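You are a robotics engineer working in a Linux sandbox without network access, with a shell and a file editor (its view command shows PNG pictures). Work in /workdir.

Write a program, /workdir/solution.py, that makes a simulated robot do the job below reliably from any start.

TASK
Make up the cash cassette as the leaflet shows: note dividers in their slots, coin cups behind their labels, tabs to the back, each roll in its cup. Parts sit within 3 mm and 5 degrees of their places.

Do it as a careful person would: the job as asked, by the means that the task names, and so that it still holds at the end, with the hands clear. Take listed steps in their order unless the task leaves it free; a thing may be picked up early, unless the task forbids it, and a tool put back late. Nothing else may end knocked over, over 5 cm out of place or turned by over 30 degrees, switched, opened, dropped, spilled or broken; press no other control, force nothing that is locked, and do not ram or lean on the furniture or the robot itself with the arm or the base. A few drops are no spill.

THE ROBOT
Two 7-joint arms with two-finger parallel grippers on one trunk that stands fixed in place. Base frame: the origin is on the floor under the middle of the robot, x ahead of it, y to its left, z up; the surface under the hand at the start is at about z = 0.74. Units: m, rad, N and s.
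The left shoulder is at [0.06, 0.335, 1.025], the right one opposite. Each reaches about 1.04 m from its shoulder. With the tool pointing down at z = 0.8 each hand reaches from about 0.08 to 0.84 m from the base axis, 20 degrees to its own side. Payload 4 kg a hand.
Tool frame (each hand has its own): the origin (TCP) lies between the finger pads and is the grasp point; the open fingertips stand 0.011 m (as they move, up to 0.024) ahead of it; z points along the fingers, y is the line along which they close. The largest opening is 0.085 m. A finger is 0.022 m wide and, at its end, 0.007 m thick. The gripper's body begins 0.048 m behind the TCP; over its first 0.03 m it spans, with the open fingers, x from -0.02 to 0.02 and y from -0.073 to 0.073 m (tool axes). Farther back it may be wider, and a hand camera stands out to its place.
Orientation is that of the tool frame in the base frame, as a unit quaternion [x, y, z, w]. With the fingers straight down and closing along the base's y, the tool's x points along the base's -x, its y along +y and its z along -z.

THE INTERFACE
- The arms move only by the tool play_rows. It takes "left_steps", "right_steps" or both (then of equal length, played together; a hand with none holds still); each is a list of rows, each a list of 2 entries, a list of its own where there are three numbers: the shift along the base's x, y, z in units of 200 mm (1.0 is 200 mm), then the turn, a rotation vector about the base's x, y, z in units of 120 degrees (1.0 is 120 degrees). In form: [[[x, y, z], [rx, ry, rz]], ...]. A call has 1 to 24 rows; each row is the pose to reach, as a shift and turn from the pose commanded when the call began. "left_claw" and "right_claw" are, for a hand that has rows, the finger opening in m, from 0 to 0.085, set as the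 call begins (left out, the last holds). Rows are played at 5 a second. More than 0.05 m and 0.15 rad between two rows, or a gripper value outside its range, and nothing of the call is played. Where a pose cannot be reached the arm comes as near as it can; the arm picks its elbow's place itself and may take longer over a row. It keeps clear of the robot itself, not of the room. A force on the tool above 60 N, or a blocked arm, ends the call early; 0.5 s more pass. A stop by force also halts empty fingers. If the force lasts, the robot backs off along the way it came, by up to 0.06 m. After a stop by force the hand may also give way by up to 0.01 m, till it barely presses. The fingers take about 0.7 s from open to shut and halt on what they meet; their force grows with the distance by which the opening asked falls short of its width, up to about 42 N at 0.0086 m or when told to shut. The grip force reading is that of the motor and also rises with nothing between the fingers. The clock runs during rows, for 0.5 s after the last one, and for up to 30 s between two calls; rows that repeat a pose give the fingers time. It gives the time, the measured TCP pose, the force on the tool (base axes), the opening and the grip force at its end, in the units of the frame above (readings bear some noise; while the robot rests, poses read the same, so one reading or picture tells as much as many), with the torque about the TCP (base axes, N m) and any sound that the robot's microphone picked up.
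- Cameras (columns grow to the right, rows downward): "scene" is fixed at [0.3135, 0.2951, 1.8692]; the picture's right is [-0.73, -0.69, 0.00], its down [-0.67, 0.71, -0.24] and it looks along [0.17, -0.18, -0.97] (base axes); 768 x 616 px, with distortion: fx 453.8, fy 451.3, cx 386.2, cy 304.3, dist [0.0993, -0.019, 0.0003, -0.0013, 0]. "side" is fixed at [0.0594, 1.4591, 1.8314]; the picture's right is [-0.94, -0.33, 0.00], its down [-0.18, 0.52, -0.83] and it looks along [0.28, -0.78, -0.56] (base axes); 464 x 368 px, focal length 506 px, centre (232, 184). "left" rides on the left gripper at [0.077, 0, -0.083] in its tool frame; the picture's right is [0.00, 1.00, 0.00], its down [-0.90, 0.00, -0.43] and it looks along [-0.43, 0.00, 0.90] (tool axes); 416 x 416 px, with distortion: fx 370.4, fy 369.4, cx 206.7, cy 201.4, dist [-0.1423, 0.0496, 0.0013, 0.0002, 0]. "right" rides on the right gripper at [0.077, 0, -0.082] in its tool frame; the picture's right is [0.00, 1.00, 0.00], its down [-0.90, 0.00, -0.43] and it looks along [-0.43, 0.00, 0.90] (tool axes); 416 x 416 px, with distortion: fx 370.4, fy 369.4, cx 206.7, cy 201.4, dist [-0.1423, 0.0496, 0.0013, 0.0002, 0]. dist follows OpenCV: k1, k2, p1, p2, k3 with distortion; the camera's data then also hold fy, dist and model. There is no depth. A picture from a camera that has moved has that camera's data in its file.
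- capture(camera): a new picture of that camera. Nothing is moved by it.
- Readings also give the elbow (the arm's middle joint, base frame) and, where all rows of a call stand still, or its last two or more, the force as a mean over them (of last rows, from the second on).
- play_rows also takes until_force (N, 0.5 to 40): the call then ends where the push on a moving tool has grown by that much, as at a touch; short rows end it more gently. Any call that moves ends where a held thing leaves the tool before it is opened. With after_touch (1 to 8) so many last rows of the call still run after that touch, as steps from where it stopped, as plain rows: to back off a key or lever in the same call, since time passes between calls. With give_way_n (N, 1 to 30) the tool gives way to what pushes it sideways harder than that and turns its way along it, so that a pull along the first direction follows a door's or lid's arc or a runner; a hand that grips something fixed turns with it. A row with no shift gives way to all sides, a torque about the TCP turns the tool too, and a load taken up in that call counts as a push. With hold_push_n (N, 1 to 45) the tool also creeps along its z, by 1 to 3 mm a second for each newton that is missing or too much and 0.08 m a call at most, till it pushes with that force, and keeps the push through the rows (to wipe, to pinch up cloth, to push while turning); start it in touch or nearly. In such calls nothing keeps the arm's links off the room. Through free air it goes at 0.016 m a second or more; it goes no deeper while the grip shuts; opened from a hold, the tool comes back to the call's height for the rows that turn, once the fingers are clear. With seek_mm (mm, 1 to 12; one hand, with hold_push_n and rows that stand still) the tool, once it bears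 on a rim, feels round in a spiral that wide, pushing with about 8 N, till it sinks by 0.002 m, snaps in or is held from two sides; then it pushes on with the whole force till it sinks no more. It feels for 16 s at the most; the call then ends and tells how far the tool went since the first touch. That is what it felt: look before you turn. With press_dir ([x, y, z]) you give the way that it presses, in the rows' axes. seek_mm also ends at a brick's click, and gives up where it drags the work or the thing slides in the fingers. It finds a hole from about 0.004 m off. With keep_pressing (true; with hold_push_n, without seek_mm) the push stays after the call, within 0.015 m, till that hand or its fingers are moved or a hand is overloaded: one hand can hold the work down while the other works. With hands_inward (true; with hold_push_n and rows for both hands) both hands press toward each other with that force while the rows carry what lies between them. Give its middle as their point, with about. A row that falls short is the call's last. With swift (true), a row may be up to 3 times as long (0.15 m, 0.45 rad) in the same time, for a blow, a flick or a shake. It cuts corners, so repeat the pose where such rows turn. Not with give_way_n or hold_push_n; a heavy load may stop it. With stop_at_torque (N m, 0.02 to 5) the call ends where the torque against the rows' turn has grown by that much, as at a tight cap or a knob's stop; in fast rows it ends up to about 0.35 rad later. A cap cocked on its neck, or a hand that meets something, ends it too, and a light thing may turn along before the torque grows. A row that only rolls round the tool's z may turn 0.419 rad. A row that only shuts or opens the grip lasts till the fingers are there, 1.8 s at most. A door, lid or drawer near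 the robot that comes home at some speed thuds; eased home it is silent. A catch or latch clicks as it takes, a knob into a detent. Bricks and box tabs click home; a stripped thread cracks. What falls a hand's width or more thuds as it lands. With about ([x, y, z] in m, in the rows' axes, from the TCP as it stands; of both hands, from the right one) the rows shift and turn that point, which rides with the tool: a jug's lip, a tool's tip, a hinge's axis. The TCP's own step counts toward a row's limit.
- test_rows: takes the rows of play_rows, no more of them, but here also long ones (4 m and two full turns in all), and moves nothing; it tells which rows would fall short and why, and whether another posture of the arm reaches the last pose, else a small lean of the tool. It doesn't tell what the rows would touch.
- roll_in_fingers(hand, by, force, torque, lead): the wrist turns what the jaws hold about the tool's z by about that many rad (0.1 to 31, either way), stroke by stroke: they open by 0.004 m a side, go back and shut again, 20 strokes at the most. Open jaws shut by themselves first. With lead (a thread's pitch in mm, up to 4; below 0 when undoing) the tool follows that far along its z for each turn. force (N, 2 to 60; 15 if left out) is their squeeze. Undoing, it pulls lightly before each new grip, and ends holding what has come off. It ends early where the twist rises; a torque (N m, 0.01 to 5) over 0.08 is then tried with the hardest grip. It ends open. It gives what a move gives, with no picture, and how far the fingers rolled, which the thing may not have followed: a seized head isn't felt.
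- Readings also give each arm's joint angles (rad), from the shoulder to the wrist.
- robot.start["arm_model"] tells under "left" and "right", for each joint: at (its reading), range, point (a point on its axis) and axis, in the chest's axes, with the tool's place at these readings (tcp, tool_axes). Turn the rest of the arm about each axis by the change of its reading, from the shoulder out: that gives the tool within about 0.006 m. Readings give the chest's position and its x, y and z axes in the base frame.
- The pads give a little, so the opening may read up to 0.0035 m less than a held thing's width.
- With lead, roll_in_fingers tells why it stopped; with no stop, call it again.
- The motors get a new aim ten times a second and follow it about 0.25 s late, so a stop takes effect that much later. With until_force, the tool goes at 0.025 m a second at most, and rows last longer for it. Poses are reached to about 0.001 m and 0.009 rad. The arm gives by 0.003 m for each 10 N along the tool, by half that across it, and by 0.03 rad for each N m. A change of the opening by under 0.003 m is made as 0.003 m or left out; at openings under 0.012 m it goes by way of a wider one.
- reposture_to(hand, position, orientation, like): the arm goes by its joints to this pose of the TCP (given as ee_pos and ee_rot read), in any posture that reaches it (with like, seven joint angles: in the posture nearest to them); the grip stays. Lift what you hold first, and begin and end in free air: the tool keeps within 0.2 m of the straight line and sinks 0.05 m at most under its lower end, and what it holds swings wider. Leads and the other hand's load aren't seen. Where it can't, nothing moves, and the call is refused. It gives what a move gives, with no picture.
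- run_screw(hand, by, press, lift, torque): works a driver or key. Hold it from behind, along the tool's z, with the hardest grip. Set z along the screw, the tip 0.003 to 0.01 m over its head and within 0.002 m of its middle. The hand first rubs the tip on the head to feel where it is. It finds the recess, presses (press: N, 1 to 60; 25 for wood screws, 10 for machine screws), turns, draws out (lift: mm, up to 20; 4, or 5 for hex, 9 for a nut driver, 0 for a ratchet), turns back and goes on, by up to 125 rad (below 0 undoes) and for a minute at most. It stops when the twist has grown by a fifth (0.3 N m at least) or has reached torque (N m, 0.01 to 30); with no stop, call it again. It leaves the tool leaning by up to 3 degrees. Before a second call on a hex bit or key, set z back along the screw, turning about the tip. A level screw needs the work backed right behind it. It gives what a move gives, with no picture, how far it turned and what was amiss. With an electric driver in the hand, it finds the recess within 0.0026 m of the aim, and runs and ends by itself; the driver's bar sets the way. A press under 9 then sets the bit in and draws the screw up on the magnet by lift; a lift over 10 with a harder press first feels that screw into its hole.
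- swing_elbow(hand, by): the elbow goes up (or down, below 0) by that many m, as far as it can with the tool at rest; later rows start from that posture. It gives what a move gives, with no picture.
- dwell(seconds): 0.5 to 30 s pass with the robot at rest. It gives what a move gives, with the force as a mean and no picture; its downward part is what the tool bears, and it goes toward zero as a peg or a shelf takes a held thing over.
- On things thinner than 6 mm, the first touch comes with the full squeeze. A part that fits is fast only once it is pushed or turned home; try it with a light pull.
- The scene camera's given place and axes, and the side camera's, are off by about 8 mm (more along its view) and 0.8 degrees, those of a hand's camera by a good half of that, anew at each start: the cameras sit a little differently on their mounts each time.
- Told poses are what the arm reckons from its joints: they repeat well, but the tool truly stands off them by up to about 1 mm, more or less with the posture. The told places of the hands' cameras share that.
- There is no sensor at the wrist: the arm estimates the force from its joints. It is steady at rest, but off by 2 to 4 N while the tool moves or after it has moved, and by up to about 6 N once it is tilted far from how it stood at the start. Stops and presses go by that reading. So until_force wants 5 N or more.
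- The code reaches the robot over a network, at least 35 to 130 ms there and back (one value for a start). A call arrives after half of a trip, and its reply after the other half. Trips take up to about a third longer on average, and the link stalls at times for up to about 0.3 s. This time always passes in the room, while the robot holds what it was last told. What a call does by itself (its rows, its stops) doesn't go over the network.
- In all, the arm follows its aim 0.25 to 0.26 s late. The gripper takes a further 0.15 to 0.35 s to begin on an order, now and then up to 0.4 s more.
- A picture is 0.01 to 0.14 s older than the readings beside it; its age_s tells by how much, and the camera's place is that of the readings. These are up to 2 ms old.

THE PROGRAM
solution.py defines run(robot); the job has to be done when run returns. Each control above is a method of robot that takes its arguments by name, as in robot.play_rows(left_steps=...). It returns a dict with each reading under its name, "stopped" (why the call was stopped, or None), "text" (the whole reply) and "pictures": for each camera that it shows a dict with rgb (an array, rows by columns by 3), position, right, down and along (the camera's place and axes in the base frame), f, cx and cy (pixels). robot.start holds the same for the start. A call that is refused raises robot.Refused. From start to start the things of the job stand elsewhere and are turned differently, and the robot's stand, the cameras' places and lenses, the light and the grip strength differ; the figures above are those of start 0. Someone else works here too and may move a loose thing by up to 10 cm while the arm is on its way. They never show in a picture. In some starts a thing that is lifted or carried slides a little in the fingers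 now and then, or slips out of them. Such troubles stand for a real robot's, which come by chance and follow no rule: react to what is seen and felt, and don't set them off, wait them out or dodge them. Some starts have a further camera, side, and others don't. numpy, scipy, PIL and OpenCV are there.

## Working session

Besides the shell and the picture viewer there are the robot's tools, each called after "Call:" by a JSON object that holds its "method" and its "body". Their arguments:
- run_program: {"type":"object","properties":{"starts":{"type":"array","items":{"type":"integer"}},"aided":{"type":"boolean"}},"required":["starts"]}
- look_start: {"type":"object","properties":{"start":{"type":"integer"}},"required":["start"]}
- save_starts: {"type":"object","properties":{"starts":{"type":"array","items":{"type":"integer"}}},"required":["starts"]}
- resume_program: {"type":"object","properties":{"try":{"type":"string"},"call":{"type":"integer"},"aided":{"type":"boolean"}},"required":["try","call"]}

Start 0 reads:
time_s: 0.0
left_ee_pos: [0.5228, 0.1485, 1.0143]
left_ee_rot: [-0.001, 1.0, 0.0, 0.0]
left_contact_force: [0.0, 0.0, 0.0]
left_wrist_torque: [0.0, 0.0, 0.0]
left_gripper_width: 0.0851
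left_grip_force: 0.0
left_joint angles: [-0.026, 0.567, -0.696, 1.321, 0.36, 1.379, 2.482]
left_elbow: [0.282, 0.3429, 1.382]
right_ee_pos: [0.4866, -0.2424, 1.0404]
right_ee_rot: [0.0, 1.0, 0.0, 0.001]
right_contact_force: [0.0, 0.0, 0.0]
right_wrist_torque: [0.0, 0.0, 0.0]
right_gripper_width: 0.0851
right_grip_force: 0.1
right_joint angles: [-0.478, 0.525, -1.103, 1.475, 0.471, 1.428, 2.505]
right_elbow: [0.2391, -0.4332, 1.3919]
chest position: [0.0001, -0.0001, 1.0247]
chest axes: [[1.0, 0.0004, 0.0], [-0.0004, 1.0, 0.0], [0.0, 0.0, 1.0]]
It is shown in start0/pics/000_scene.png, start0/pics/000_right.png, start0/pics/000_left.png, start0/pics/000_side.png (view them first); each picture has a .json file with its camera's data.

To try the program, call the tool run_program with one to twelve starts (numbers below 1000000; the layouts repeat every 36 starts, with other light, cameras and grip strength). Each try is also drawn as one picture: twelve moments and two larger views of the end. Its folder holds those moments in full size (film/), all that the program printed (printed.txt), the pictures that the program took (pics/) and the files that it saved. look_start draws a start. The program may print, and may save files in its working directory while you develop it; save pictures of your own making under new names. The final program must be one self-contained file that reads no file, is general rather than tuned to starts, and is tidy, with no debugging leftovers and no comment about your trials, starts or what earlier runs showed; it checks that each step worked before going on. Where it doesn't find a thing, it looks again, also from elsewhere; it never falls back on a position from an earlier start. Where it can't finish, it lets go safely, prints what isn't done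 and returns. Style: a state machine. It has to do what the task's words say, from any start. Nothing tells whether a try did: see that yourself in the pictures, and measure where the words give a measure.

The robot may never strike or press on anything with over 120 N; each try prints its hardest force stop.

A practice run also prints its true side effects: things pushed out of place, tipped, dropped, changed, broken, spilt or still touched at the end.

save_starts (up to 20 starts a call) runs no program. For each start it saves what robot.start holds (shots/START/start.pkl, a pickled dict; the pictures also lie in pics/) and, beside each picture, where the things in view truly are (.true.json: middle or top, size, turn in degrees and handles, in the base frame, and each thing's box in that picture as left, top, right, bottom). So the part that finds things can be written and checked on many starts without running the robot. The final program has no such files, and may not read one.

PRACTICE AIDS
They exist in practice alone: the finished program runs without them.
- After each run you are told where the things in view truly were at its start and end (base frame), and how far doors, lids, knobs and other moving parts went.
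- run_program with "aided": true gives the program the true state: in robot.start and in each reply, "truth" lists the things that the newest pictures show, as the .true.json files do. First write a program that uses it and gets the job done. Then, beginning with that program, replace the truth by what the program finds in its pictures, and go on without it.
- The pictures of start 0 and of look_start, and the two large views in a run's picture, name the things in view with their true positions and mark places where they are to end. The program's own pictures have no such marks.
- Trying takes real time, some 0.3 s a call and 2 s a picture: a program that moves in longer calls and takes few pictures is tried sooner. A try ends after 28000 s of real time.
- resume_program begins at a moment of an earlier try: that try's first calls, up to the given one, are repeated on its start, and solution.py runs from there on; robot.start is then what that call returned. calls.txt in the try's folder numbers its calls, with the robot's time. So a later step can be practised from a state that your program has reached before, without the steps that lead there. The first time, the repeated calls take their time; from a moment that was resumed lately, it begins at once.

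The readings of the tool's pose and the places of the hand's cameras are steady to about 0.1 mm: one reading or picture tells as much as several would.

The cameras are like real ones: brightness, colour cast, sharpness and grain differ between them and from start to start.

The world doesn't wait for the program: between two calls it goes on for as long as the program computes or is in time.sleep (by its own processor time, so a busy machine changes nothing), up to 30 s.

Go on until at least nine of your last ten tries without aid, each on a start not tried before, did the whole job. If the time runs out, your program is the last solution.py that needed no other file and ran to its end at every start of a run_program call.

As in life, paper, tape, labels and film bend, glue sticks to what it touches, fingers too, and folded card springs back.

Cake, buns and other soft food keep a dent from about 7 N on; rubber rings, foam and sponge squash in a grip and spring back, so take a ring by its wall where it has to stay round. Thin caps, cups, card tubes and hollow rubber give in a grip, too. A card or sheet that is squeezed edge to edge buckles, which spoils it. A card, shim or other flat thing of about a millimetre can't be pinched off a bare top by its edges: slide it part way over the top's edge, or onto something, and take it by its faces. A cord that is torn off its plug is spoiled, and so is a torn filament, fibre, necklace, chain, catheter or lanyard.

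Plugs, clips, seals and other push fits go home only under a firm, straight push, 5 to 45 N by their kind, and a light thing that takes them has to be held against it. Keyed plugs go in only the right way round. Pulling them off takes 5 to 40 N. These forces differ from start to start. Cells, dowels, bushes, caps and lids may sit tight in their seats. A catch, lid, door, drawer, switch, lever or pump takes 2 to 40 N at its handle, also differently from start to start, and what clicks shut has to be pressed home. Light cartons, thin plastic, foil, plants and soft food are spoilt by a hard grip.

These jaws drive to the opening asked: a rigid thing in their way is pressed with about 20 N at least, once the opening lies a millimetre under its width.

```bash
cd /workdir; ls -laR . | head -50; for f in start0/pics/*.json; do echo $f; cat $f; echo; done; nproc; python3 -c "import cv2, scipy, numpy; print(cv2.__version__, scipy.__version__, numpy.__version__)"
```

```text
.:
total 16
drwxr-xr-x  4 agent agent 4096 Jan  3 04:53 .
drwxr-xr-x 22 root  root  4096 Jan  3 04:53 ..
drwxr-xr-x  2 agent agent 4096 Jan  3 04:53 pics
drwxr-xr-x  3 agent agent 4096 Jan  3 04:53 start0

./pics:
total 8
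drwxr-xr-x 2 agent agent 4096 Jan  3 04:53 .
drwxr-xr-x 4 agent agent 4096 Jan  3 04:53 ..

./start0:
total 12
drwxr-xr-x 3 agent agent 4096 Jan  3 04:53 .
drwxr-xr-x 4 agent agent 4096 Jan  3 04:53 ..
drwxr-xr-x 2 agent agent 4096 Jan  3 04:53 pics

./start0/pics:
total 1468
drwxr-xr-x 2 agent agent   4096 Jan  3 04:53 .
drwxr-xr-x 3 agent agent   4096 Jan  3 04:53 ..
-rw-r--r-- 1 agent agent    271 Jan  1  1970 000_left.json
-rw-r--r-- 1 agent agent 234196 Jan  1  1970 000_left.png
-rw-r--r-- 1 agent agent    274 Jan  1  1970 000_right.json
-rw-r--r-- 1 agent agent 234254 Jan  1  1970 000_right.png
-rw-r--r-- 1 agent agent    275 Jan  1  1970 000_scene.json
-rw-r--r-- 1 agent agent 671781 Jan  1  1970 000_scene.png
-rw-r--r-- 1 agent agent    199 Jan  1  1970 000_side.json
-rw-r--r-- 1 agent agent 327435 Jan  1  1970 000_side.png
start0/pics/000_left.json
{"position": [0.4466, 0.1479, 1.0966], "right": [-0.0, 1.0, 0.0002], "down": [0.9028, -0.0001, 0.4303], "along": [0.4303, 0.0001, -0.9028], "f": 370.4, "cx": 206.7, "cy": 201.4, "fy": 369.4, "dist": [-0.1423, 0.0496, 0.0013, 0.0002, 0], "model": "radial", "age_s": 0.079}
start0/pics/000_right.json
{"position": [0.4102, -0.2431, 1.1227], "right": [0.0012, 1.0, -0.0006], "down": [0.902, -0.0008, 0.4318], "along": [0.4318, -0.0011, -0.902], "f": 370.4, "cx": 206.7, "cy": 201.4, "fy": 369.4, "dist": [-0.1423, 0.0496, 0.0013, 0.0002, 0], "model": "radial", "age_s": 0.096}
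start0/pics/000_scene.json
{"position": [0.3135, 0.2951, 1.8692], "right": [-0.7276, -0.686, 0.0], "down": [-0.6657, 0.706, -0.2418], "along": [0.1659, -0.1759, -0.9703], "f": 453.8, "cx": 386.2, "cy": 304.3, "fy": 451.3, "dist": [0.0993, -0.019, 0.0003, -0.0013, 0], "model": "radial", "age_s": 0.087}
start0/pics/000_side.json
{"position": [0.0594, 1.4591, 1.8314], "right": [-0.9433, -0.3318, 0.0], "down": [-0.1844, 0.5242, -0.8314], "along": [0.2759, -0.7843, -0.5557], "f": 505.5, "cx": 232.0, "cy": 184.0, "age_s": 0.087}
2
4.12.0 1.16.1 2.3.5
```

View /workdir/start0/pics/000_scene.png

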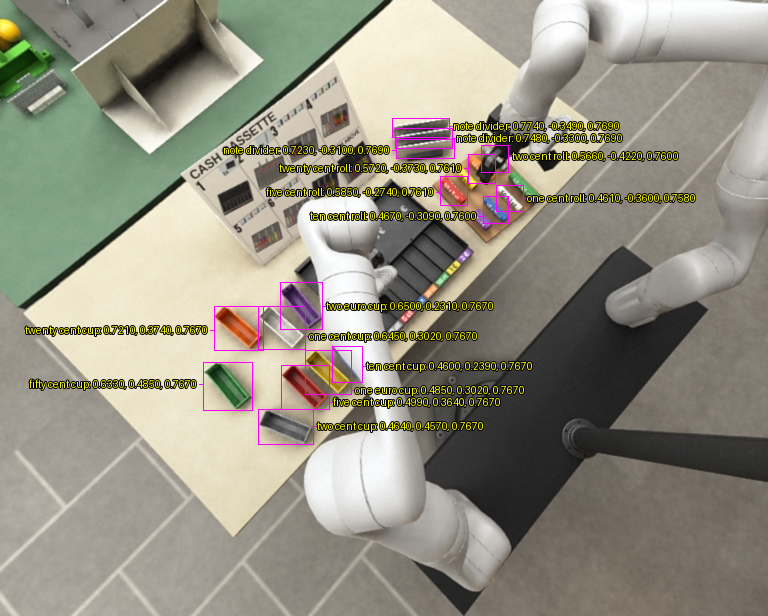

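View /workdir/start0/pics/000_right.png

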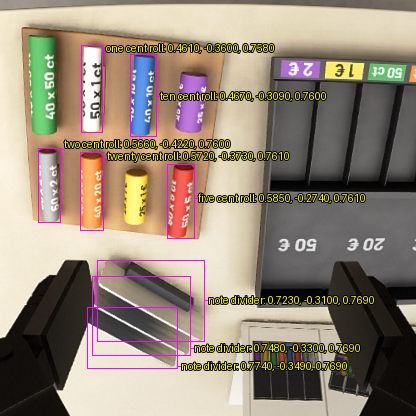

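View /workdir/start0/pics/000_left.png

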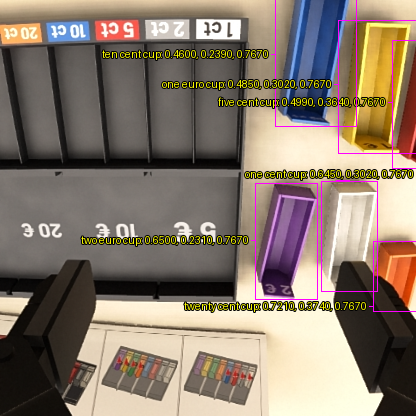

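View /workdir/start0/pics/000_side.png

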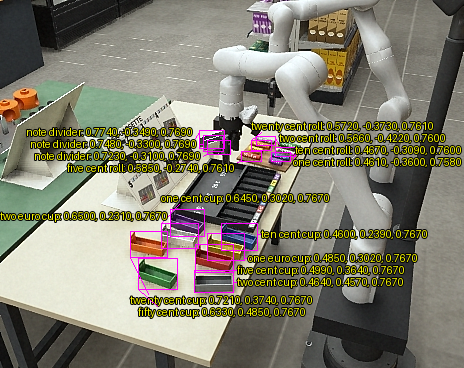

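Call:
{"method": "save_starts", "body": {"starts": [0,1,2,3,4,5,6,7,8,9,10,11,12,13,14,15,16,17]}}

```text
shots/0: start.pkl, pics/000_scene.true.json, pics/000_right.true.json, pics/000_left.true.json, pics/000_side.true.json
shots/1: start.pkl, pics/000_scene.true.json, pics/000_right.true.json, pics/000_left.true.json, pics/000_side.true.json
shots/2: start.pkl, pics/000_scene.true.json, pics/000_right.true.json, pics/000_left.true.json, pics/000_side.true.json
shots/3: start.pkl, pics/000_scene.true.json, pics/000_right.true.json, pics/000_left.true.json, pics/000_side.true.json
shots/4: start.pkl, pics/000_scene.true.json, pics/000_right.true.json, pics/000_left.true.json, pics/000_side.true.json
shots/5: start.pkl, pics/000_scene.true.json, pics/000_right.true.json, pics/000_left.true.json, pics/000_side.true.json
shots/6: start.pkl, pics/000_scene.true.json, pics/000_right.true.json, pics/000_left.true.json, pics/000_side.true.json
shots/7: start.pkl, pics/000_scene.true.json, pics/000_right.true.json, pics/000_left.true.json, pics/000_side.true.json
shots/8: start.pkl, pics/000_scene.true.json, pics/000_right.true.json, pics/000_left.true.json, pics/000_side.true.json
shots/9: start.pkl, pics/000_scene.true.json, pics/000_right.true.json, pics/000_left.true.json, pics/000_side.true.json
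shots/10: start.pkl, pics/000_scene.true.json, pics/000_right.true.json, pics/000_left.true.json, pics/000_side.true.json
shots/11: start.pkl, pics/000_scene.true.json, pics/000_right.true.json, pics/000_left.true.json, pics/000_side.true.json
shots/12: start.pkl, pics/000_scene.true.json, pics/000_right.true.json, pics/000_left.true.json, pics/000_side.true.json
shots/13: start.pkl, pics/000_scene.true.json, pics/000_right.true.json, pics/000_left.true.json, pics/000_side.true.json
shots/14: start.pkl, pics/000_scene.true.json, pics/000_right.true.json, pics/000_left.true.json, pics/000_side.true.json
shots/15: start.pkl, pics/000_scene.true.json, pics/000_right.true.json, pics/000_left.true.json, pics/000_side.true.json
shots/16: start.pkl, pics/000_scene.true.json, pics/000_right.true.json, pics/000_left.true.json, pics/000_side.true.json
shots/17: start.pkl, pics/000_scene.true.json, pics/000_right.true.json, pics/000_left.true.json, pics/000_side.true.json
```

```bash
cd /workdir; ls -R shots | head -40; ls pics | head; for f in shots/0/pics/*.true.json; do echo $f; cat $f; echo; done
```

```text
shots:
0
1
10
11
12
13
14
15
16
17
2
3
4
5
6
7
8
9

shots/0:
pics
start.pkl

shots/0/pics:
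000_left.json
000_left.png
000_left.true.json
000_right.json
000_right.png
000_right.true.json
000_scene.json
000_scene.png
000_scene.true.json
000_side.json
000_side.png
000_side.true.json

shots/1:
pics
shots/0/pics/000_left.true.json
{"time_s": 0.0, "things": [{"name": "note divider", "centre": [0.723, -0.31, 0.769], "size": [0.155, 0.003, 0.048], "yaw": -127.0, "tilt": 0, "foot_top_z": [0.745, 0.793]}, {"name": "note divider", "centre": [0.748, -0.33, 0.769], "size": [0.155, 0.003, 0.048], "yaw": -127.0, "tilt": 0, "foot_top_z": [0.745, 0.793]}, {"name": "note divider", "centre": [0.774, -0.349, 0.769], "size": [0.155, 0.003, 0.048], "yaw": -127.0, "tilt": 0, "foot_top_z": [0.745, 0.793]}, {"name": "one cent cup", "centre": [0.645, 0.302, 0.767], "size": [0.04, 0.11, 0.054], "yaw": -88.0, "tilt": 0, "foot_top_z": [0.74, 0.794], "box": [321, 181, 377, 291]}, {"name": "two cent cup", "centre": [0.464, 0.457, 0.767], "size": [0.04, 0.11, 0.054], "yaw": -68.0, "tilt": 0, "foot_top_z": [0.74, 0.794]}, {"name": "five cent cup", "centre": [0.499, 0.364, 0.767], "size": [0.04, 0.11, 0.054], "yaw": -90.0, "tilt": 0, "foot_top_z": [0.74, 0.794], "box": [392, 40, 430, 168]}, {"name": "ten cent cup", "centre": [0.46, 0.239, 0.767], "size": [0.04, 0.11, 0.054], "yaw": -95.0, "tilt": 0, "foot_top_z": [0.74, 0.794], "box": [275, -15, 356, 126]}, {"name": "twenty cent cup", "centre": [0.721, 0.374, 0.767], "size": [0.04, 0.11, 0.054], "yaw": -87.0, "tilt": 0, "foot_top_z": [0.74, 0.794], "box": [373, 241, 423, 311]}, {"name": "fifty cent cup", "centre": [0.633, 0.485, 0.767], "size": [0.04, 0.11, 0.054], "yaw": -95.0, "tilt": 0, "foot_top_z": [0.74, 0.794]}, {"name": "one euro cup", "centre": [0.485, 0.302, 0.767], "size": [0.04, 0.11, 0.054], "yaw": -89.0, "tilt": 0, "foot_top_z":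 [0.74, 0.794], "box": [338, 20, 416, 153]}, {"name": "two euro cup", "centre": [0.65, 0.231, 0.767], "size": [0.04, 0.11, 0.054], "yaw": -97.0, "tilt": 0, "foot_top_z": [0.74, 0.794], "box": [255, 183, 317, 299]}, {"name": "one cent roll", "centre": [0.461, -0.36, 0.758], "size": [0.017, 0.017, 0.084], "yaw": -97.0, "tilt": 90, "foot_top_z": [0.749, 0.768]}, {"name": "two cent roll", "centre": [0.566, -0.422, 0.76], "size": [0.019, 0.019, 0.084], "yaw": -97.0, "tilt": 90, "foot_top_z": [0.749, 0.77]}, {"name": "five cent roll", "centre": [0.585, -0.274, 0.761], "size": [0.022, 0.022, 0.084], "yaw": -97.0, "tilt": 90, "foot_top_z": [0.75, 0.772]}, {"name": "ten cent roll", "centre": [0.467, -0.309, 0.76], "size": [0.02, 0.02, 0.078], "yaw": -97.0, "tilt": 90, "foot_top_z": [0.75, 0.771]}, {"name": "twenty cent roll", "centre": [0.572, -0.373, 0.761], "size": [0.023, 0.023, 0.086], "yaw": -97.0, "tilt": 90, "foot_top_z": [0.75, 0.773]}]}
shots/0/pics/000_right.true.json
{"time_s": 0.0, "things": [{"name": "note divider", "centre": [0.723, -0.31, 0.769], "size": [0.155, 0.003, 0.048], "yaw": -127.0, "tilt": 0, "foot_top_z": [0.745, 0.793], "box": [97, 260, 204, 341]}, {"name": "note divider", "centre": [0.748, -0.33, 0.769], "size": [0.155, 0.003, 0.048], "yaw": -127.0, "tilt": 0, "foot_top_z": [0.745, 0.793], "box": [92, 276, 190, 355]}, {"name": "note divider", "centre": [0.774, -0.349, 0.769], "size": [0.155, 0.003, 0.048], "yaw": -127.0, "tilt": 0, "foot_top_z": [0.745, 0.793], "box": [87, 307, 177, 368]}, {"name": "one cent cup", "centre": [0.645, 0.302, 0.767], "size": [0.04, 0.11, 0.054], "yaw": -88.0, "tilt": 0, "foot_top_z": [0.74, 0.794]}, {"name": "two cent cup", "centre": [0.464, 0.457, 0.767], "size": [0.04, 0.11, 0.054], "yaw": -68.0, "tilt": 0, "foot_top_z":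 [0.74, 0.794]}, {"name": "five cent cup", "centre": [0.499, 0.364, 0.767], "size": [0.04, 0.11, 0.054], "yaw": -90.0, "tilt": 0, "foot_top_z": [0.74, 0.794]}, {"name": "ten cent cup", "centre": [0.46, 0.239, 0.767], "size": [0.04, 0.11, 0.054], "yaw": -95.0, "tilt": 0, "foot_top_z": [0.74, 0.794]}, {"name": "twenty cent cup", "centre": [0.721, 0.374, 0.767], "size": [0.04, 0.11, 0.054], "yaw": -87.0, "tilt": 0, "foot_top_z": [0.74, 0.794]}, {"name": "fifty cent cup", "centre": [0.633, 0.485, 0.767], "size": [0.04, 0.11, 0.054], "yaw": -95.0, "tilt": 0, "foot_top_z": [0.74, 0.794]}, {"name": "one euro cup", "centre": [0.485, 0.302, 0.767], "size": [0.04, 0.11, 0.054], "yaw": -89.0, "tilt": 0, "foot_top_z": [0.74, 0.794]}, {"name": "two euro cup", "centre": [0.65, 0.231, 0.767], "size": [0.04, 0.11, 0.054], "yaw": -97.0, "tilt": 0, "foot_top_z": [0.74, 0.794]}, {"name": "one cent roll", "centre": [0.461, -0.36, 0.758], "size": [0.017, 0.017, 0.084], "yaw": -97.0, "tilt": 90, "foot_top_z": [0.749, 0.768], "box": [81, 45, 102, 132]}, {"name": "two cent roll", "centre": [0.566, -0.422, 0.76], "size": [0.019, 0.019, 0.084], "yaw": -97.0, "tilt": 90, "foot_top_z": [0.749, 0.77], "box": [38, 148, 60, 222]}, {"name": "five cent roll", "centre": [0.585, -0.274, 0.761], "size": [0.022, 0.022, 0.084], "yaw": -97.0, "tilt": 90, "foot_top_z": [0.75, 0.772], "box": [167, 164, 194, 238]}, {"name": "ten cent roll", "centre": [0.467, -0.309, 0.76], "size": [0.02, 0.02, 0.078], "yaw": -97.0, "tilt": 90, "foot_top_z": [0.75, 0.771], "box": [130, 54, 156, 136]}, {"name": "twenty cent roll", "centre": [0.572, -0.373, 0.761], "size": [0.023, 0.023, 0.086], "yaw": -97.0, "tilt": 90, "foot_top_z": [0.75, 0.773], "box": [80, 152, 103, 230]}]}
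shots/0/pics/000_scene.true.json
{"time_s": 0.0, "things": [{"name": "note divider", "centre": [0.723, -0.31, 0.769], "size": [0.155, 0.003, 0.048], "yaw": -127.0, "tilt": 0, "foot_top_z": [0.745, 0.793], "box": [396, 139, 454, 158]}, {"name": "note divider", "centre": [0.748, -0.33, 0.769], "size": [0.155, 0.003, 0.048], "yaw": -127.0, "tilt": 0, "foot_top_z": [0.745, 0.793], "box": [395, 128, 452, 148]}, {"name": "note divider", "centre": [0.774, -0.349, 0.769], "size": [0.155, 0.003, 0.048], "yaw": -127.0, "tilt": 0, "foot_top_z": [0.745, 0.793], "box": [392, 118, 449, 137]}, {"name": "one cent cup", "centre": [0.645, 0.302, 0.767], "size": [0.04, 0.11, 0.054], "yaw": -88.0, "tilt": 0, "foot_top_z": [0.74, 0.794], "box": [258, 306, 305, 349]}, {"name": "two cent cup", "centre": [0.464, 0.457, 0.767], "size": [0.04, 0.11, 0.054], "yaw": -68.0, "tilt": 0, "foot_top_z": [0.74, 0.794], "box": [258, 409, 313, 444]}, {"name": "five cent cup", "centre": [0.499, 0.364, 0.767], "size": [0.04, 0.11, 0.054], "yaw": -90.0, "tilt": 0, "foot_top_z": [0.74, 0.794], "box": [281, 365, 329, 409]}, {"name": "ten cent cup", "centre": [0.46, 0.239, 0.767], "size": [0.04, 0.11, 0.054], "yaw": -95.0, "tilt": 0, "foot_top_z": [0.74, 0.794], "box": [332, 346, 362, 382]}, {"name": "twenty cent cup", "centre": [0.721, 0.374, 0.767], "size": [0.04, 0.11, 0.054], "yaw": -87.0, "tilt": 0, "foot_top_z": [0.74, 0.794], "box": [214, 306, 263, 350]}, {"name": "fifty cent cup", "centre": [0.633, 0.485, 0.767], "size": [0.04, 0.11, 0.054], "yaw": -95.0, "tilt": 0, "foot_top_z": [0.74, 0.794], "box": [203, 362, 252, 410]}, {"name": "one euro cup", "centre": [0.485, 0.302, 0.767], "size": [0.04, 0.11, 0.054], "yaw": -89.0, "tilt": 0, "foot_top_z": [0.74, 0.794], "box": [305, 350, 351, 394]}, {"name": "two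 euro cup", "centre": [0.65, 0.231, 0.767], "size": [0.04, 0.11, 0.054], "yaw": -97.0, "tilt": 0, "foot_top_z": [0.74, 0.794], "box": [280, 282, 322, 329]}, {"name": "one cent roll", "centre": [0.461, -0.36, 0.758], "size": [0.017, 0.017, 0.084], "yaw": -97.0, "tilt": 90, "foot_top_z": [0.749, 0.768], "box": [496, 185, 523, 211]}, {"name": "two cent roll", "centre": [0.566, -0.422, 0.76], "size": [0.019, 0.019, 0.084], "yaw": -97.0, "tilt": 90, "foot_top_z": [0.749, 0.77], "box": [481, 145, 508, 172]}, {"name": "five cent roll", "centre": [0.585, -0.274, 0.761], "size": [0.022, 0.022, 0.084], "yaw": -97.0, "tilt": 90, "foot_top_z": [0.75, 0.772], "box": [440, 176, 467, 205]}, {"name": "ten cent roll", "centre": [0.467, -0.309, 0.76], "size": [0.02, 0.02, 0.078], "yaw": -97.0, "tilt": 90, "foot_top_z": [0.75, 0.771], "box": [483, 196, 508, 223]}, {"name": "twenty cent roll", "centre": [0.572, -0.373, 0.761], "size": [0.023, 0.023, 0.086], "yaw": -97.0, "tilt": 90, "foot_top_z": [0.75, 0.773], "box": [468, 154, 495, 183]}]}
shots/0/pics/000_side.true.json
{"time_s": 0.0, "things": [{"name": "note divider", "centre": [0.723, -0.31, 0.769], "size": [0.155, 0.003, 0.048], "yaw": -127.0, "tilt": 0, "foot_top_z": [0.745, 0.793], "box": [207, 140, 230, 154]}, {"name": "note divider", "centre": [0.748, -0.33, 0.769], "size": [0.155, 0.003, 0.048], "yaw": -127.0, "tilt": 0, "foot_top_z": [0.745, 0.793], "box": [203, 135, 223, 151]}, {"name": "note divider", "centre": [0.774, -0.349, 0.769], "size": [0.155, 0.003, 0.048], "yaw": -127.0, "tilt": 0, "foot_top_z": [0.745, 0.793], "box": [199, 130, 224, 148]}, {"name": "one cent cup", "centre": [0.645, 0.302, 0.767], "size": [0.04, 0.11, 0.054], "yaw": -88.0, "tilt": 0, "foot_top_z": [0.74, 0.794], "box": [161, 223, 198, 248]}, {"name":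 "two cent cup", "centre": [0.464, 0.457, 0.767], "size": [0.04, 0.11, 0.054], "yaw": -68.0, "tilt": 0, "foot_top_z": [0.74, 0.794], "box": [194, 270, 233, 292]}, {"name": "five cent cup", "centre": [0.499, 0.364, 0.767], "size": [0.04, 0.11, 0.054], "yaw": -90.0, "tilt": 0, "foot_top_z": [0.74, 0.794], "box": [195, 244, 233, 272]}, {"name": "ten cent cup", "centre": [0.46, 0.239, 0.767], "size": [0.04, 0.11, 0.054], "yaw": -95.0, "tilt": 0, "foot_top_z": [0.74, 0.794], "box": [221, 223, 257, 250]}, {"name": "twenty cent cup", "centre": [0.721, 0.374, 0.767], "size": [0.04, 0.11, 0.054], "yaw": -87.0, "tilt": 0, "foot_top_z": [0.74, 0.794], "box": [130, 231, 167, 257]}, {"name": "fifty cent cup", "centre": [0.633, 0.485, 0.767], "size": [0.04, 0.11, 0.054], "yaw": -95.0, "tilt": 0, "foot_top_z": [0.74, 0.794], "box": [138, 258, 177, 289]}, {"name": "one euro cup", "centre": [0.485, 0.302, 0.767], "size": [0.04, 0.11, 0.054], "yaw": -89.0, "tilt": 0, "foot_top_z": [0.74, 0.794], "box": [207, 233, 244, 260]}, {"name": "two euro cup", "centre": [0.65, 0.231, 0.767], "size": [0.04, 0.11, 0.054], "yaw": -97.0, "tilt": 0, "foot_top_z": [0.74, 0.794], "box": [170, 209, 204, 236]}, {"name": "one cent roll", "centre": [0.461, -0.36, 0.758], "size": [0.017, 0.017, 0.084], "yaw": -97.0, "tilt": 90, "foot_top_z": [0.749, 0.768], "box": [275, 147, 295, 156]}, {"name": "two cent roll", "centre": [0.566, -0.422, 0.76], "size": [0.019, 0.019, 0.084], "yaw": -97.0, "tilt": 90, "foot_top_z": [0.749, 0.77], "box": [256, 136, 275, 145]}, {"name": "five cent roll", "centre": [0.585, -0.274, 0.761], "size": [0.022, 0.022, 0.084], "yaw": -97.0, "tilt": 90, "foot_top_z": [0.75, 0.772], "box": [241, 151, 261, 161]}, {"name": "ten cent roll", "centre": [0.467, -0.309, 0.76], "size": [0.02, 0.02,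 0.078], "yaw": -97.0, "tilt": 90, "foot_top_z": [0.75, 0.771], "box": [271, 152, 290, 161]}, {"name": "twenty cent roll", "centre": [0.572, -0.373, 0.761], "size": [0.023, 0.023, 0.086], "yaw": -97.0, "tilt": 90, "foot_top_z": [0.75, 0.773], "box": [251, 140, 271, 150]}]}
```

Call:
{"method": "save_starts", "body": {"starts": [18,19,20,21,22,23,24,25,26,27,28,29,30,31,32,33,34,35]}}

```text
shots/18: start.pkl, pics/000_scene.true.json, pics/000_right.true.json, pics/000_left.true.json, pics/000_side.true.json
shots/19: start.pkl, pics/000_scene.true.json, pics/000_right.true.json, pics/000_left.true.json, pics/000_side.true.json
shots/20: start.pkl, pics/000_scene.true.json, pics/000_right.true.json, pics/000_left.true.json, pics/000_side.true.json
shots/21: start.pkl, pics/000_scene.true.json, pics/000_right.true.json, pics/000_left.true.json, pics/000_side.true.json
shots/22: start.pkl, pics/000_scene.true.json, pics/000_right.true.json, pics/000_left.true.json, pics/000_side.true.json
shots/23: start.pkl, pics/000_scene.true.json, pics/000_right.true.json, pics/000_left.true.json, pics/000_side.true.json
shots/24: start.pkl, pics/000_scene.true.json, pics/000_right.true.json, pics/000_left.true.json, pics/000_side.true.json
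shots/25: start.pkl, pics/000_scene.true.json, pics/000_right.true.json, pics/000_left.true.json, pics/000_side.true.json
shots/26: start.pkl, pics/000_scene.true.json, pics/000_right.true.json, pics/000_left.true.json, pics/000_side.true.json
shots/27: start.pkl, pics/000_scene.true.json, pics/000_right.true.json, pics/000_left.true.json, pics/000_side.true.json
shots/28: start.pkl, pics/000_scene.true.json, pics/000_right.true.json, pics/000_left.true.json, pics/000_side.true.json
shots/29: start.pkl, pics/000_scene.true.json, pics/000_right.true.json, pics/000_left.true.json, pics/000_side.true.json
shots/30: start.pkl, pics/000_scene.true.json, pics/000_right.true.json, pics/000_left.true.json, pics/000_side.true.json
shots/31: start.pkl, pics/000_scene.true.json, pics/000_right.true.json, pics/000_left.true.json, pics/000_side.true.json
shots/32: start.pkl, pics/000_scene.true.json, pics/000_right.true.json, pics/000_left.true.json, pics/000_side.true.json
shots/33: start.pkl, pics/000_scene.true.json, pics/000_right.true.json, pics/000_left.true.json, pics/000_side.true.json
shots/34: start.pkl, pics/000_scene.true.json, pics/000_right.true.json, pics/000_left.true.json, pics/000_side.true.json
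shots/35: start.pkl, pics/000_scene.true.json, pics/000_right.true.json, pics/000_left.true.json, pics/000_side.true.json
```

```bash
cd /workdir; mkdir -p dev view; cat > dev/mont.py <<'E'
import sys, cv2, numpy as np
def mont(files, out, cols, scale=1.0, labels=None):
    ims=[cv2.imread(f) if isinstance(f,str) else f for f in files]
    ims=[cv2.resize(i,None,fx=scale,fy=scale,interpolation=cv2.INTER_CUBIC if scale>1 else cv2.INTER_AREA) for i in ims]
    h=max(i.shape[0] for i in ims); w=max(i.shape[1] for i in ims)
    rows=(len(ims)+cols-1)//cols
    M=np.zeros((rows*h,cols*w,3),np.uint8)
    for k,i in enumerate(ims):
        r,c=divmod(k,cols); M[r*h:r*h+i.shape[0],c*w:c*w+i.shape[1]]=i
        if labels: cv2.putText(M,str(labels[k]),(c*w+4,r*h+18),0,0.6,(0,255,255),2)
    cv2.imwrite(out,M)
if __name__=='__main__':
    mont(sys.argv[4:],sys.argv[1],int(sys.argv[2]),float(sys.argv[3]),labels=[f.split('/')[-1][:-4] for f in sys.argv[4:]])
E
python3 - <<'E'
import sys; sys.path.insert(0,'dev')
from mont import *
import pickle
s=pickle.load(open('shots/0/start.pkl','rb'))
for k,v in s.items():
    if k=='pictures':
        for c,p in v.items(): print(c,{a:b for a,b in p.items() if a!='rgb'})
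    else: print(k,v)
for j in range(3):
    r=range(j*6,j*6+6)
    mont([f'shots/{i}/pics/000_scene.png' for i in r],f'view/sc{j}.png',3,0.85,list(r))
E
```

```text
stopped None
text time_s: 0.0
left_ee_pos: [0.5228, 0.1485, 1.0143]
left_ee_rot: [-0.001, 1.0, 0.0, 0.0]
left_contact_force: [0.0, 0.0, 0.0]
left_wrist_torque: [0.0, 0.0, 0.0]
left_gripper_width: 0.0851
left_grip_force: 0.0
left_joint angles: [-0.026, 0.567, -0.696, 1.321, 0.36, 1.379, 2.482]
left_elbow: [0.282, 0.3429, 1.382]
right_ee_pos: [0.4866, -0.2424, 1.0404]
right_ee_rot: [0.0, 1.0, 0.0, 0.001]
right_contact_force: [0.0, 0.0, 0.0]
right_wrist_torque: [0.0, 0.0, 0.0]
right_gripper_width: 0.0851
right_grip_force: 0.1
right_joint angles: [-0.478, 0.525, -1.103, 1.475, 0.471, 1.428, 2.505]
right_elbow: [0.2391, -0.4332, 1.3919]
chest position: [0.0001, -0.0001, 1.0247]
chest axes: [[1.0, 0.0004, 0.0], [-0.0004, 1.0, 0.0], [0.0, 0.0, 1.0]]
time_s 0.0
left_ee_pos [0.5228, 0.1485, 1.0143]
left_ee_rot [-0.001, 1.0, 0.0, 0.0]
left_contact_force [0.0, 0.0, 0.0]
left_wrist_torque [0.0, 0.0, 0.0]
left_gripper_width 0.0851
left_grip_force 0.0
left_joint angles [-0.026, 0.567, -0.696, 1.321, 0.36, 1.379, 2.482]
left_elbow [0.282, 0.3429, 1.382]
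right_ee_pos [0.4866, -0.2424, 1.0404]
right_ee_rot [0.0, 1.0, 0.0, 0.001]
right_contact_force [0.0, 0.0, 0.0]
right_wrist_torque [0.0, 0.0, 0.0]
right_gripper_width 0.0851
right_grip_force 0.1
right_joint angles [-0.478, 0.525, -1.103, 1.475, 0.471, 1.428, 2.505]
right_elbow [0.2391, -0.4332, 1.3919]
chest position [0.0001, -0.0001, 1.0247]
chest axes [[1.0, 0.0004, 0.0], [-0.0004, 1.0, 0.0], [0.0, 0.0, 1.0]]
scene {'position': array([0.3135, 0.2951, 1.8692]), 'right': array([-0.7276, -0.686 ,  0.    ]), 'down': array([-0.6657,  0.706 , -0.2418]), 'along': array([ 0.1659, -0.1759, -0.9703]), 'f': 453.8, 'cx': 386.2, 'cy': 304.3, 'fy': 451.3, 'dist': array([ 0.0993, -0.019 ,  0.0003, -0.0013,  0.    ]), 'model': 'radial', 'age_s': 0.087}
right {'position': array([ 0.4102, -0.2431,  1.1227]), 'right': array([ 1.2e-03,  1.0e+00, -6.0e-04]), 'down': array([ 9.020e-01, -8.000e-04,  4.318e-01]), 'along': array([ 0.4318, -0.0011, -0.902 ]), 'f': 370.4, 'cx': 206.7, 'cy': 201.4, 'fy': 369.4, 'dist': array([-0.1423,  0.0496,  0.0013,  0.0002,  0.    ]), 'model': 'radial', 'age_s': 0.096}
left {'position': array([0.4466, 0.1479, 1.0966]), 'right': array([-0.e+00,  1.e+00,  2.e-04]), 'down': array([ 9.028e-01, -1.000e-04,  4.303e-01]), 'along': array([ 4.303e-01,  1.000e-04, -9.028e-01]), 'f': 370.4, 'cx': 206.7, 'cy': 201.4, 'fy': 369.4, 'dist': array([-0.1423,  0.0496,  0.0013,  0.0002,  0.    ]), 'model': 'radial', 'age_s': 0.079}
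side {'position': array([0.0594, 1.4591, 1.8314]), 'right': array([-0.9433, -0.3318,  0.    ]), 'down': array([-0.1844,  0.5242, -0.8314]), 'along': array([ 0.2759, -0.7843, -0.5557]), 'f': 505.5, 'cx': 232.0, 'cy': 184.0, 'age_s': 0.087}
arm_model {'left': {'at': [-0.02583, 0.56776, -0.69639, 1.32104, 0.35936, 1.37864, 2.48099], 'range': [[-3.05433, 3.05433], [-2.19911, 2.19911], [-3.05433, 3.05433], [0.03491, 2.53073], [-3.05433, 3.05433], [-2.04204, 2.04204], [-3.05433, 3.05433]], 'point': [[0.06, 0.33, -0.1284], [0.0599, 0.3354, 0.0], [0.1728, 0.3447, 0.1774], [0.2826, 0.3426, 0.3569], [0.4409, 0.2122, 0.3192], [0.5229, 0.1483, 0.2989], [0.5228, 0.1483, 0.1315]], 'axis': [[0.0, 0.0, -1.0], [-0.0259, 0.9997, 0.0], [0.5376, 0.0139, 0.8431], [0.5208, 0.7809, -0.345], [0.7754, -0.6018, -0.1914], [0.6131, 0.79, 0.0003], [-0.0002, 0.0005, -1.0]], 'slides': [False, False, False, False, False, False, False], 'tcp': [0.5228, 0.1483, -0.0106], 'tool_axes': [[-1.0, -0.0005, 0.0002], [-0.0005, 1.0, 0.0005], [-0.0002, 0.0005, -1.0]]}, 'right': {'at': [-0.47822, 0.52569, -1.10392, 1.4748, 0.47089, 1.42716, 2.5042], 'range': [[-3.05433, 3.05433], [-2.19911, 2.19911], [-3.05433, 3.05433], [0.03491, 2.53073], [-3.05433, 3.05433], [-2.04204, 2.04204], [-3.05433, 3.05433]], 'point': [[0.06, -0.33, -0.1284], [0.0575, -0.3348, 0.0], [0.1483, -0.389, 0.182], [0.239, -0.4328, 0.3668], [0.4019, -0.3053, 0.3401], [0.486, -0.2428, 0.325], [0.4862, -0.2427, 0.1576]], 'axis': [[0.0, 0.0, 1.0], [0.4601, 0.8878, 0.0], [-0.4456, 0.2309, -0.8649], [-0.4786, 0.7551, 0.4481], [-0.7958, -0.5887, 0.142], [-0.5948, 0.8039, -0.001], [-0.0016, 0.0001, 1.0]], 'slides': [False, False, False, False, False, False, False], 'tcp': [0.4864, -0.2427, 0.0155], 'tool_axes': [[-1.0, 0.0004, -0.0016], [0.0004, 1.0, -0.0001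], [0.0016, -0.0001, -1.0]]}}
```

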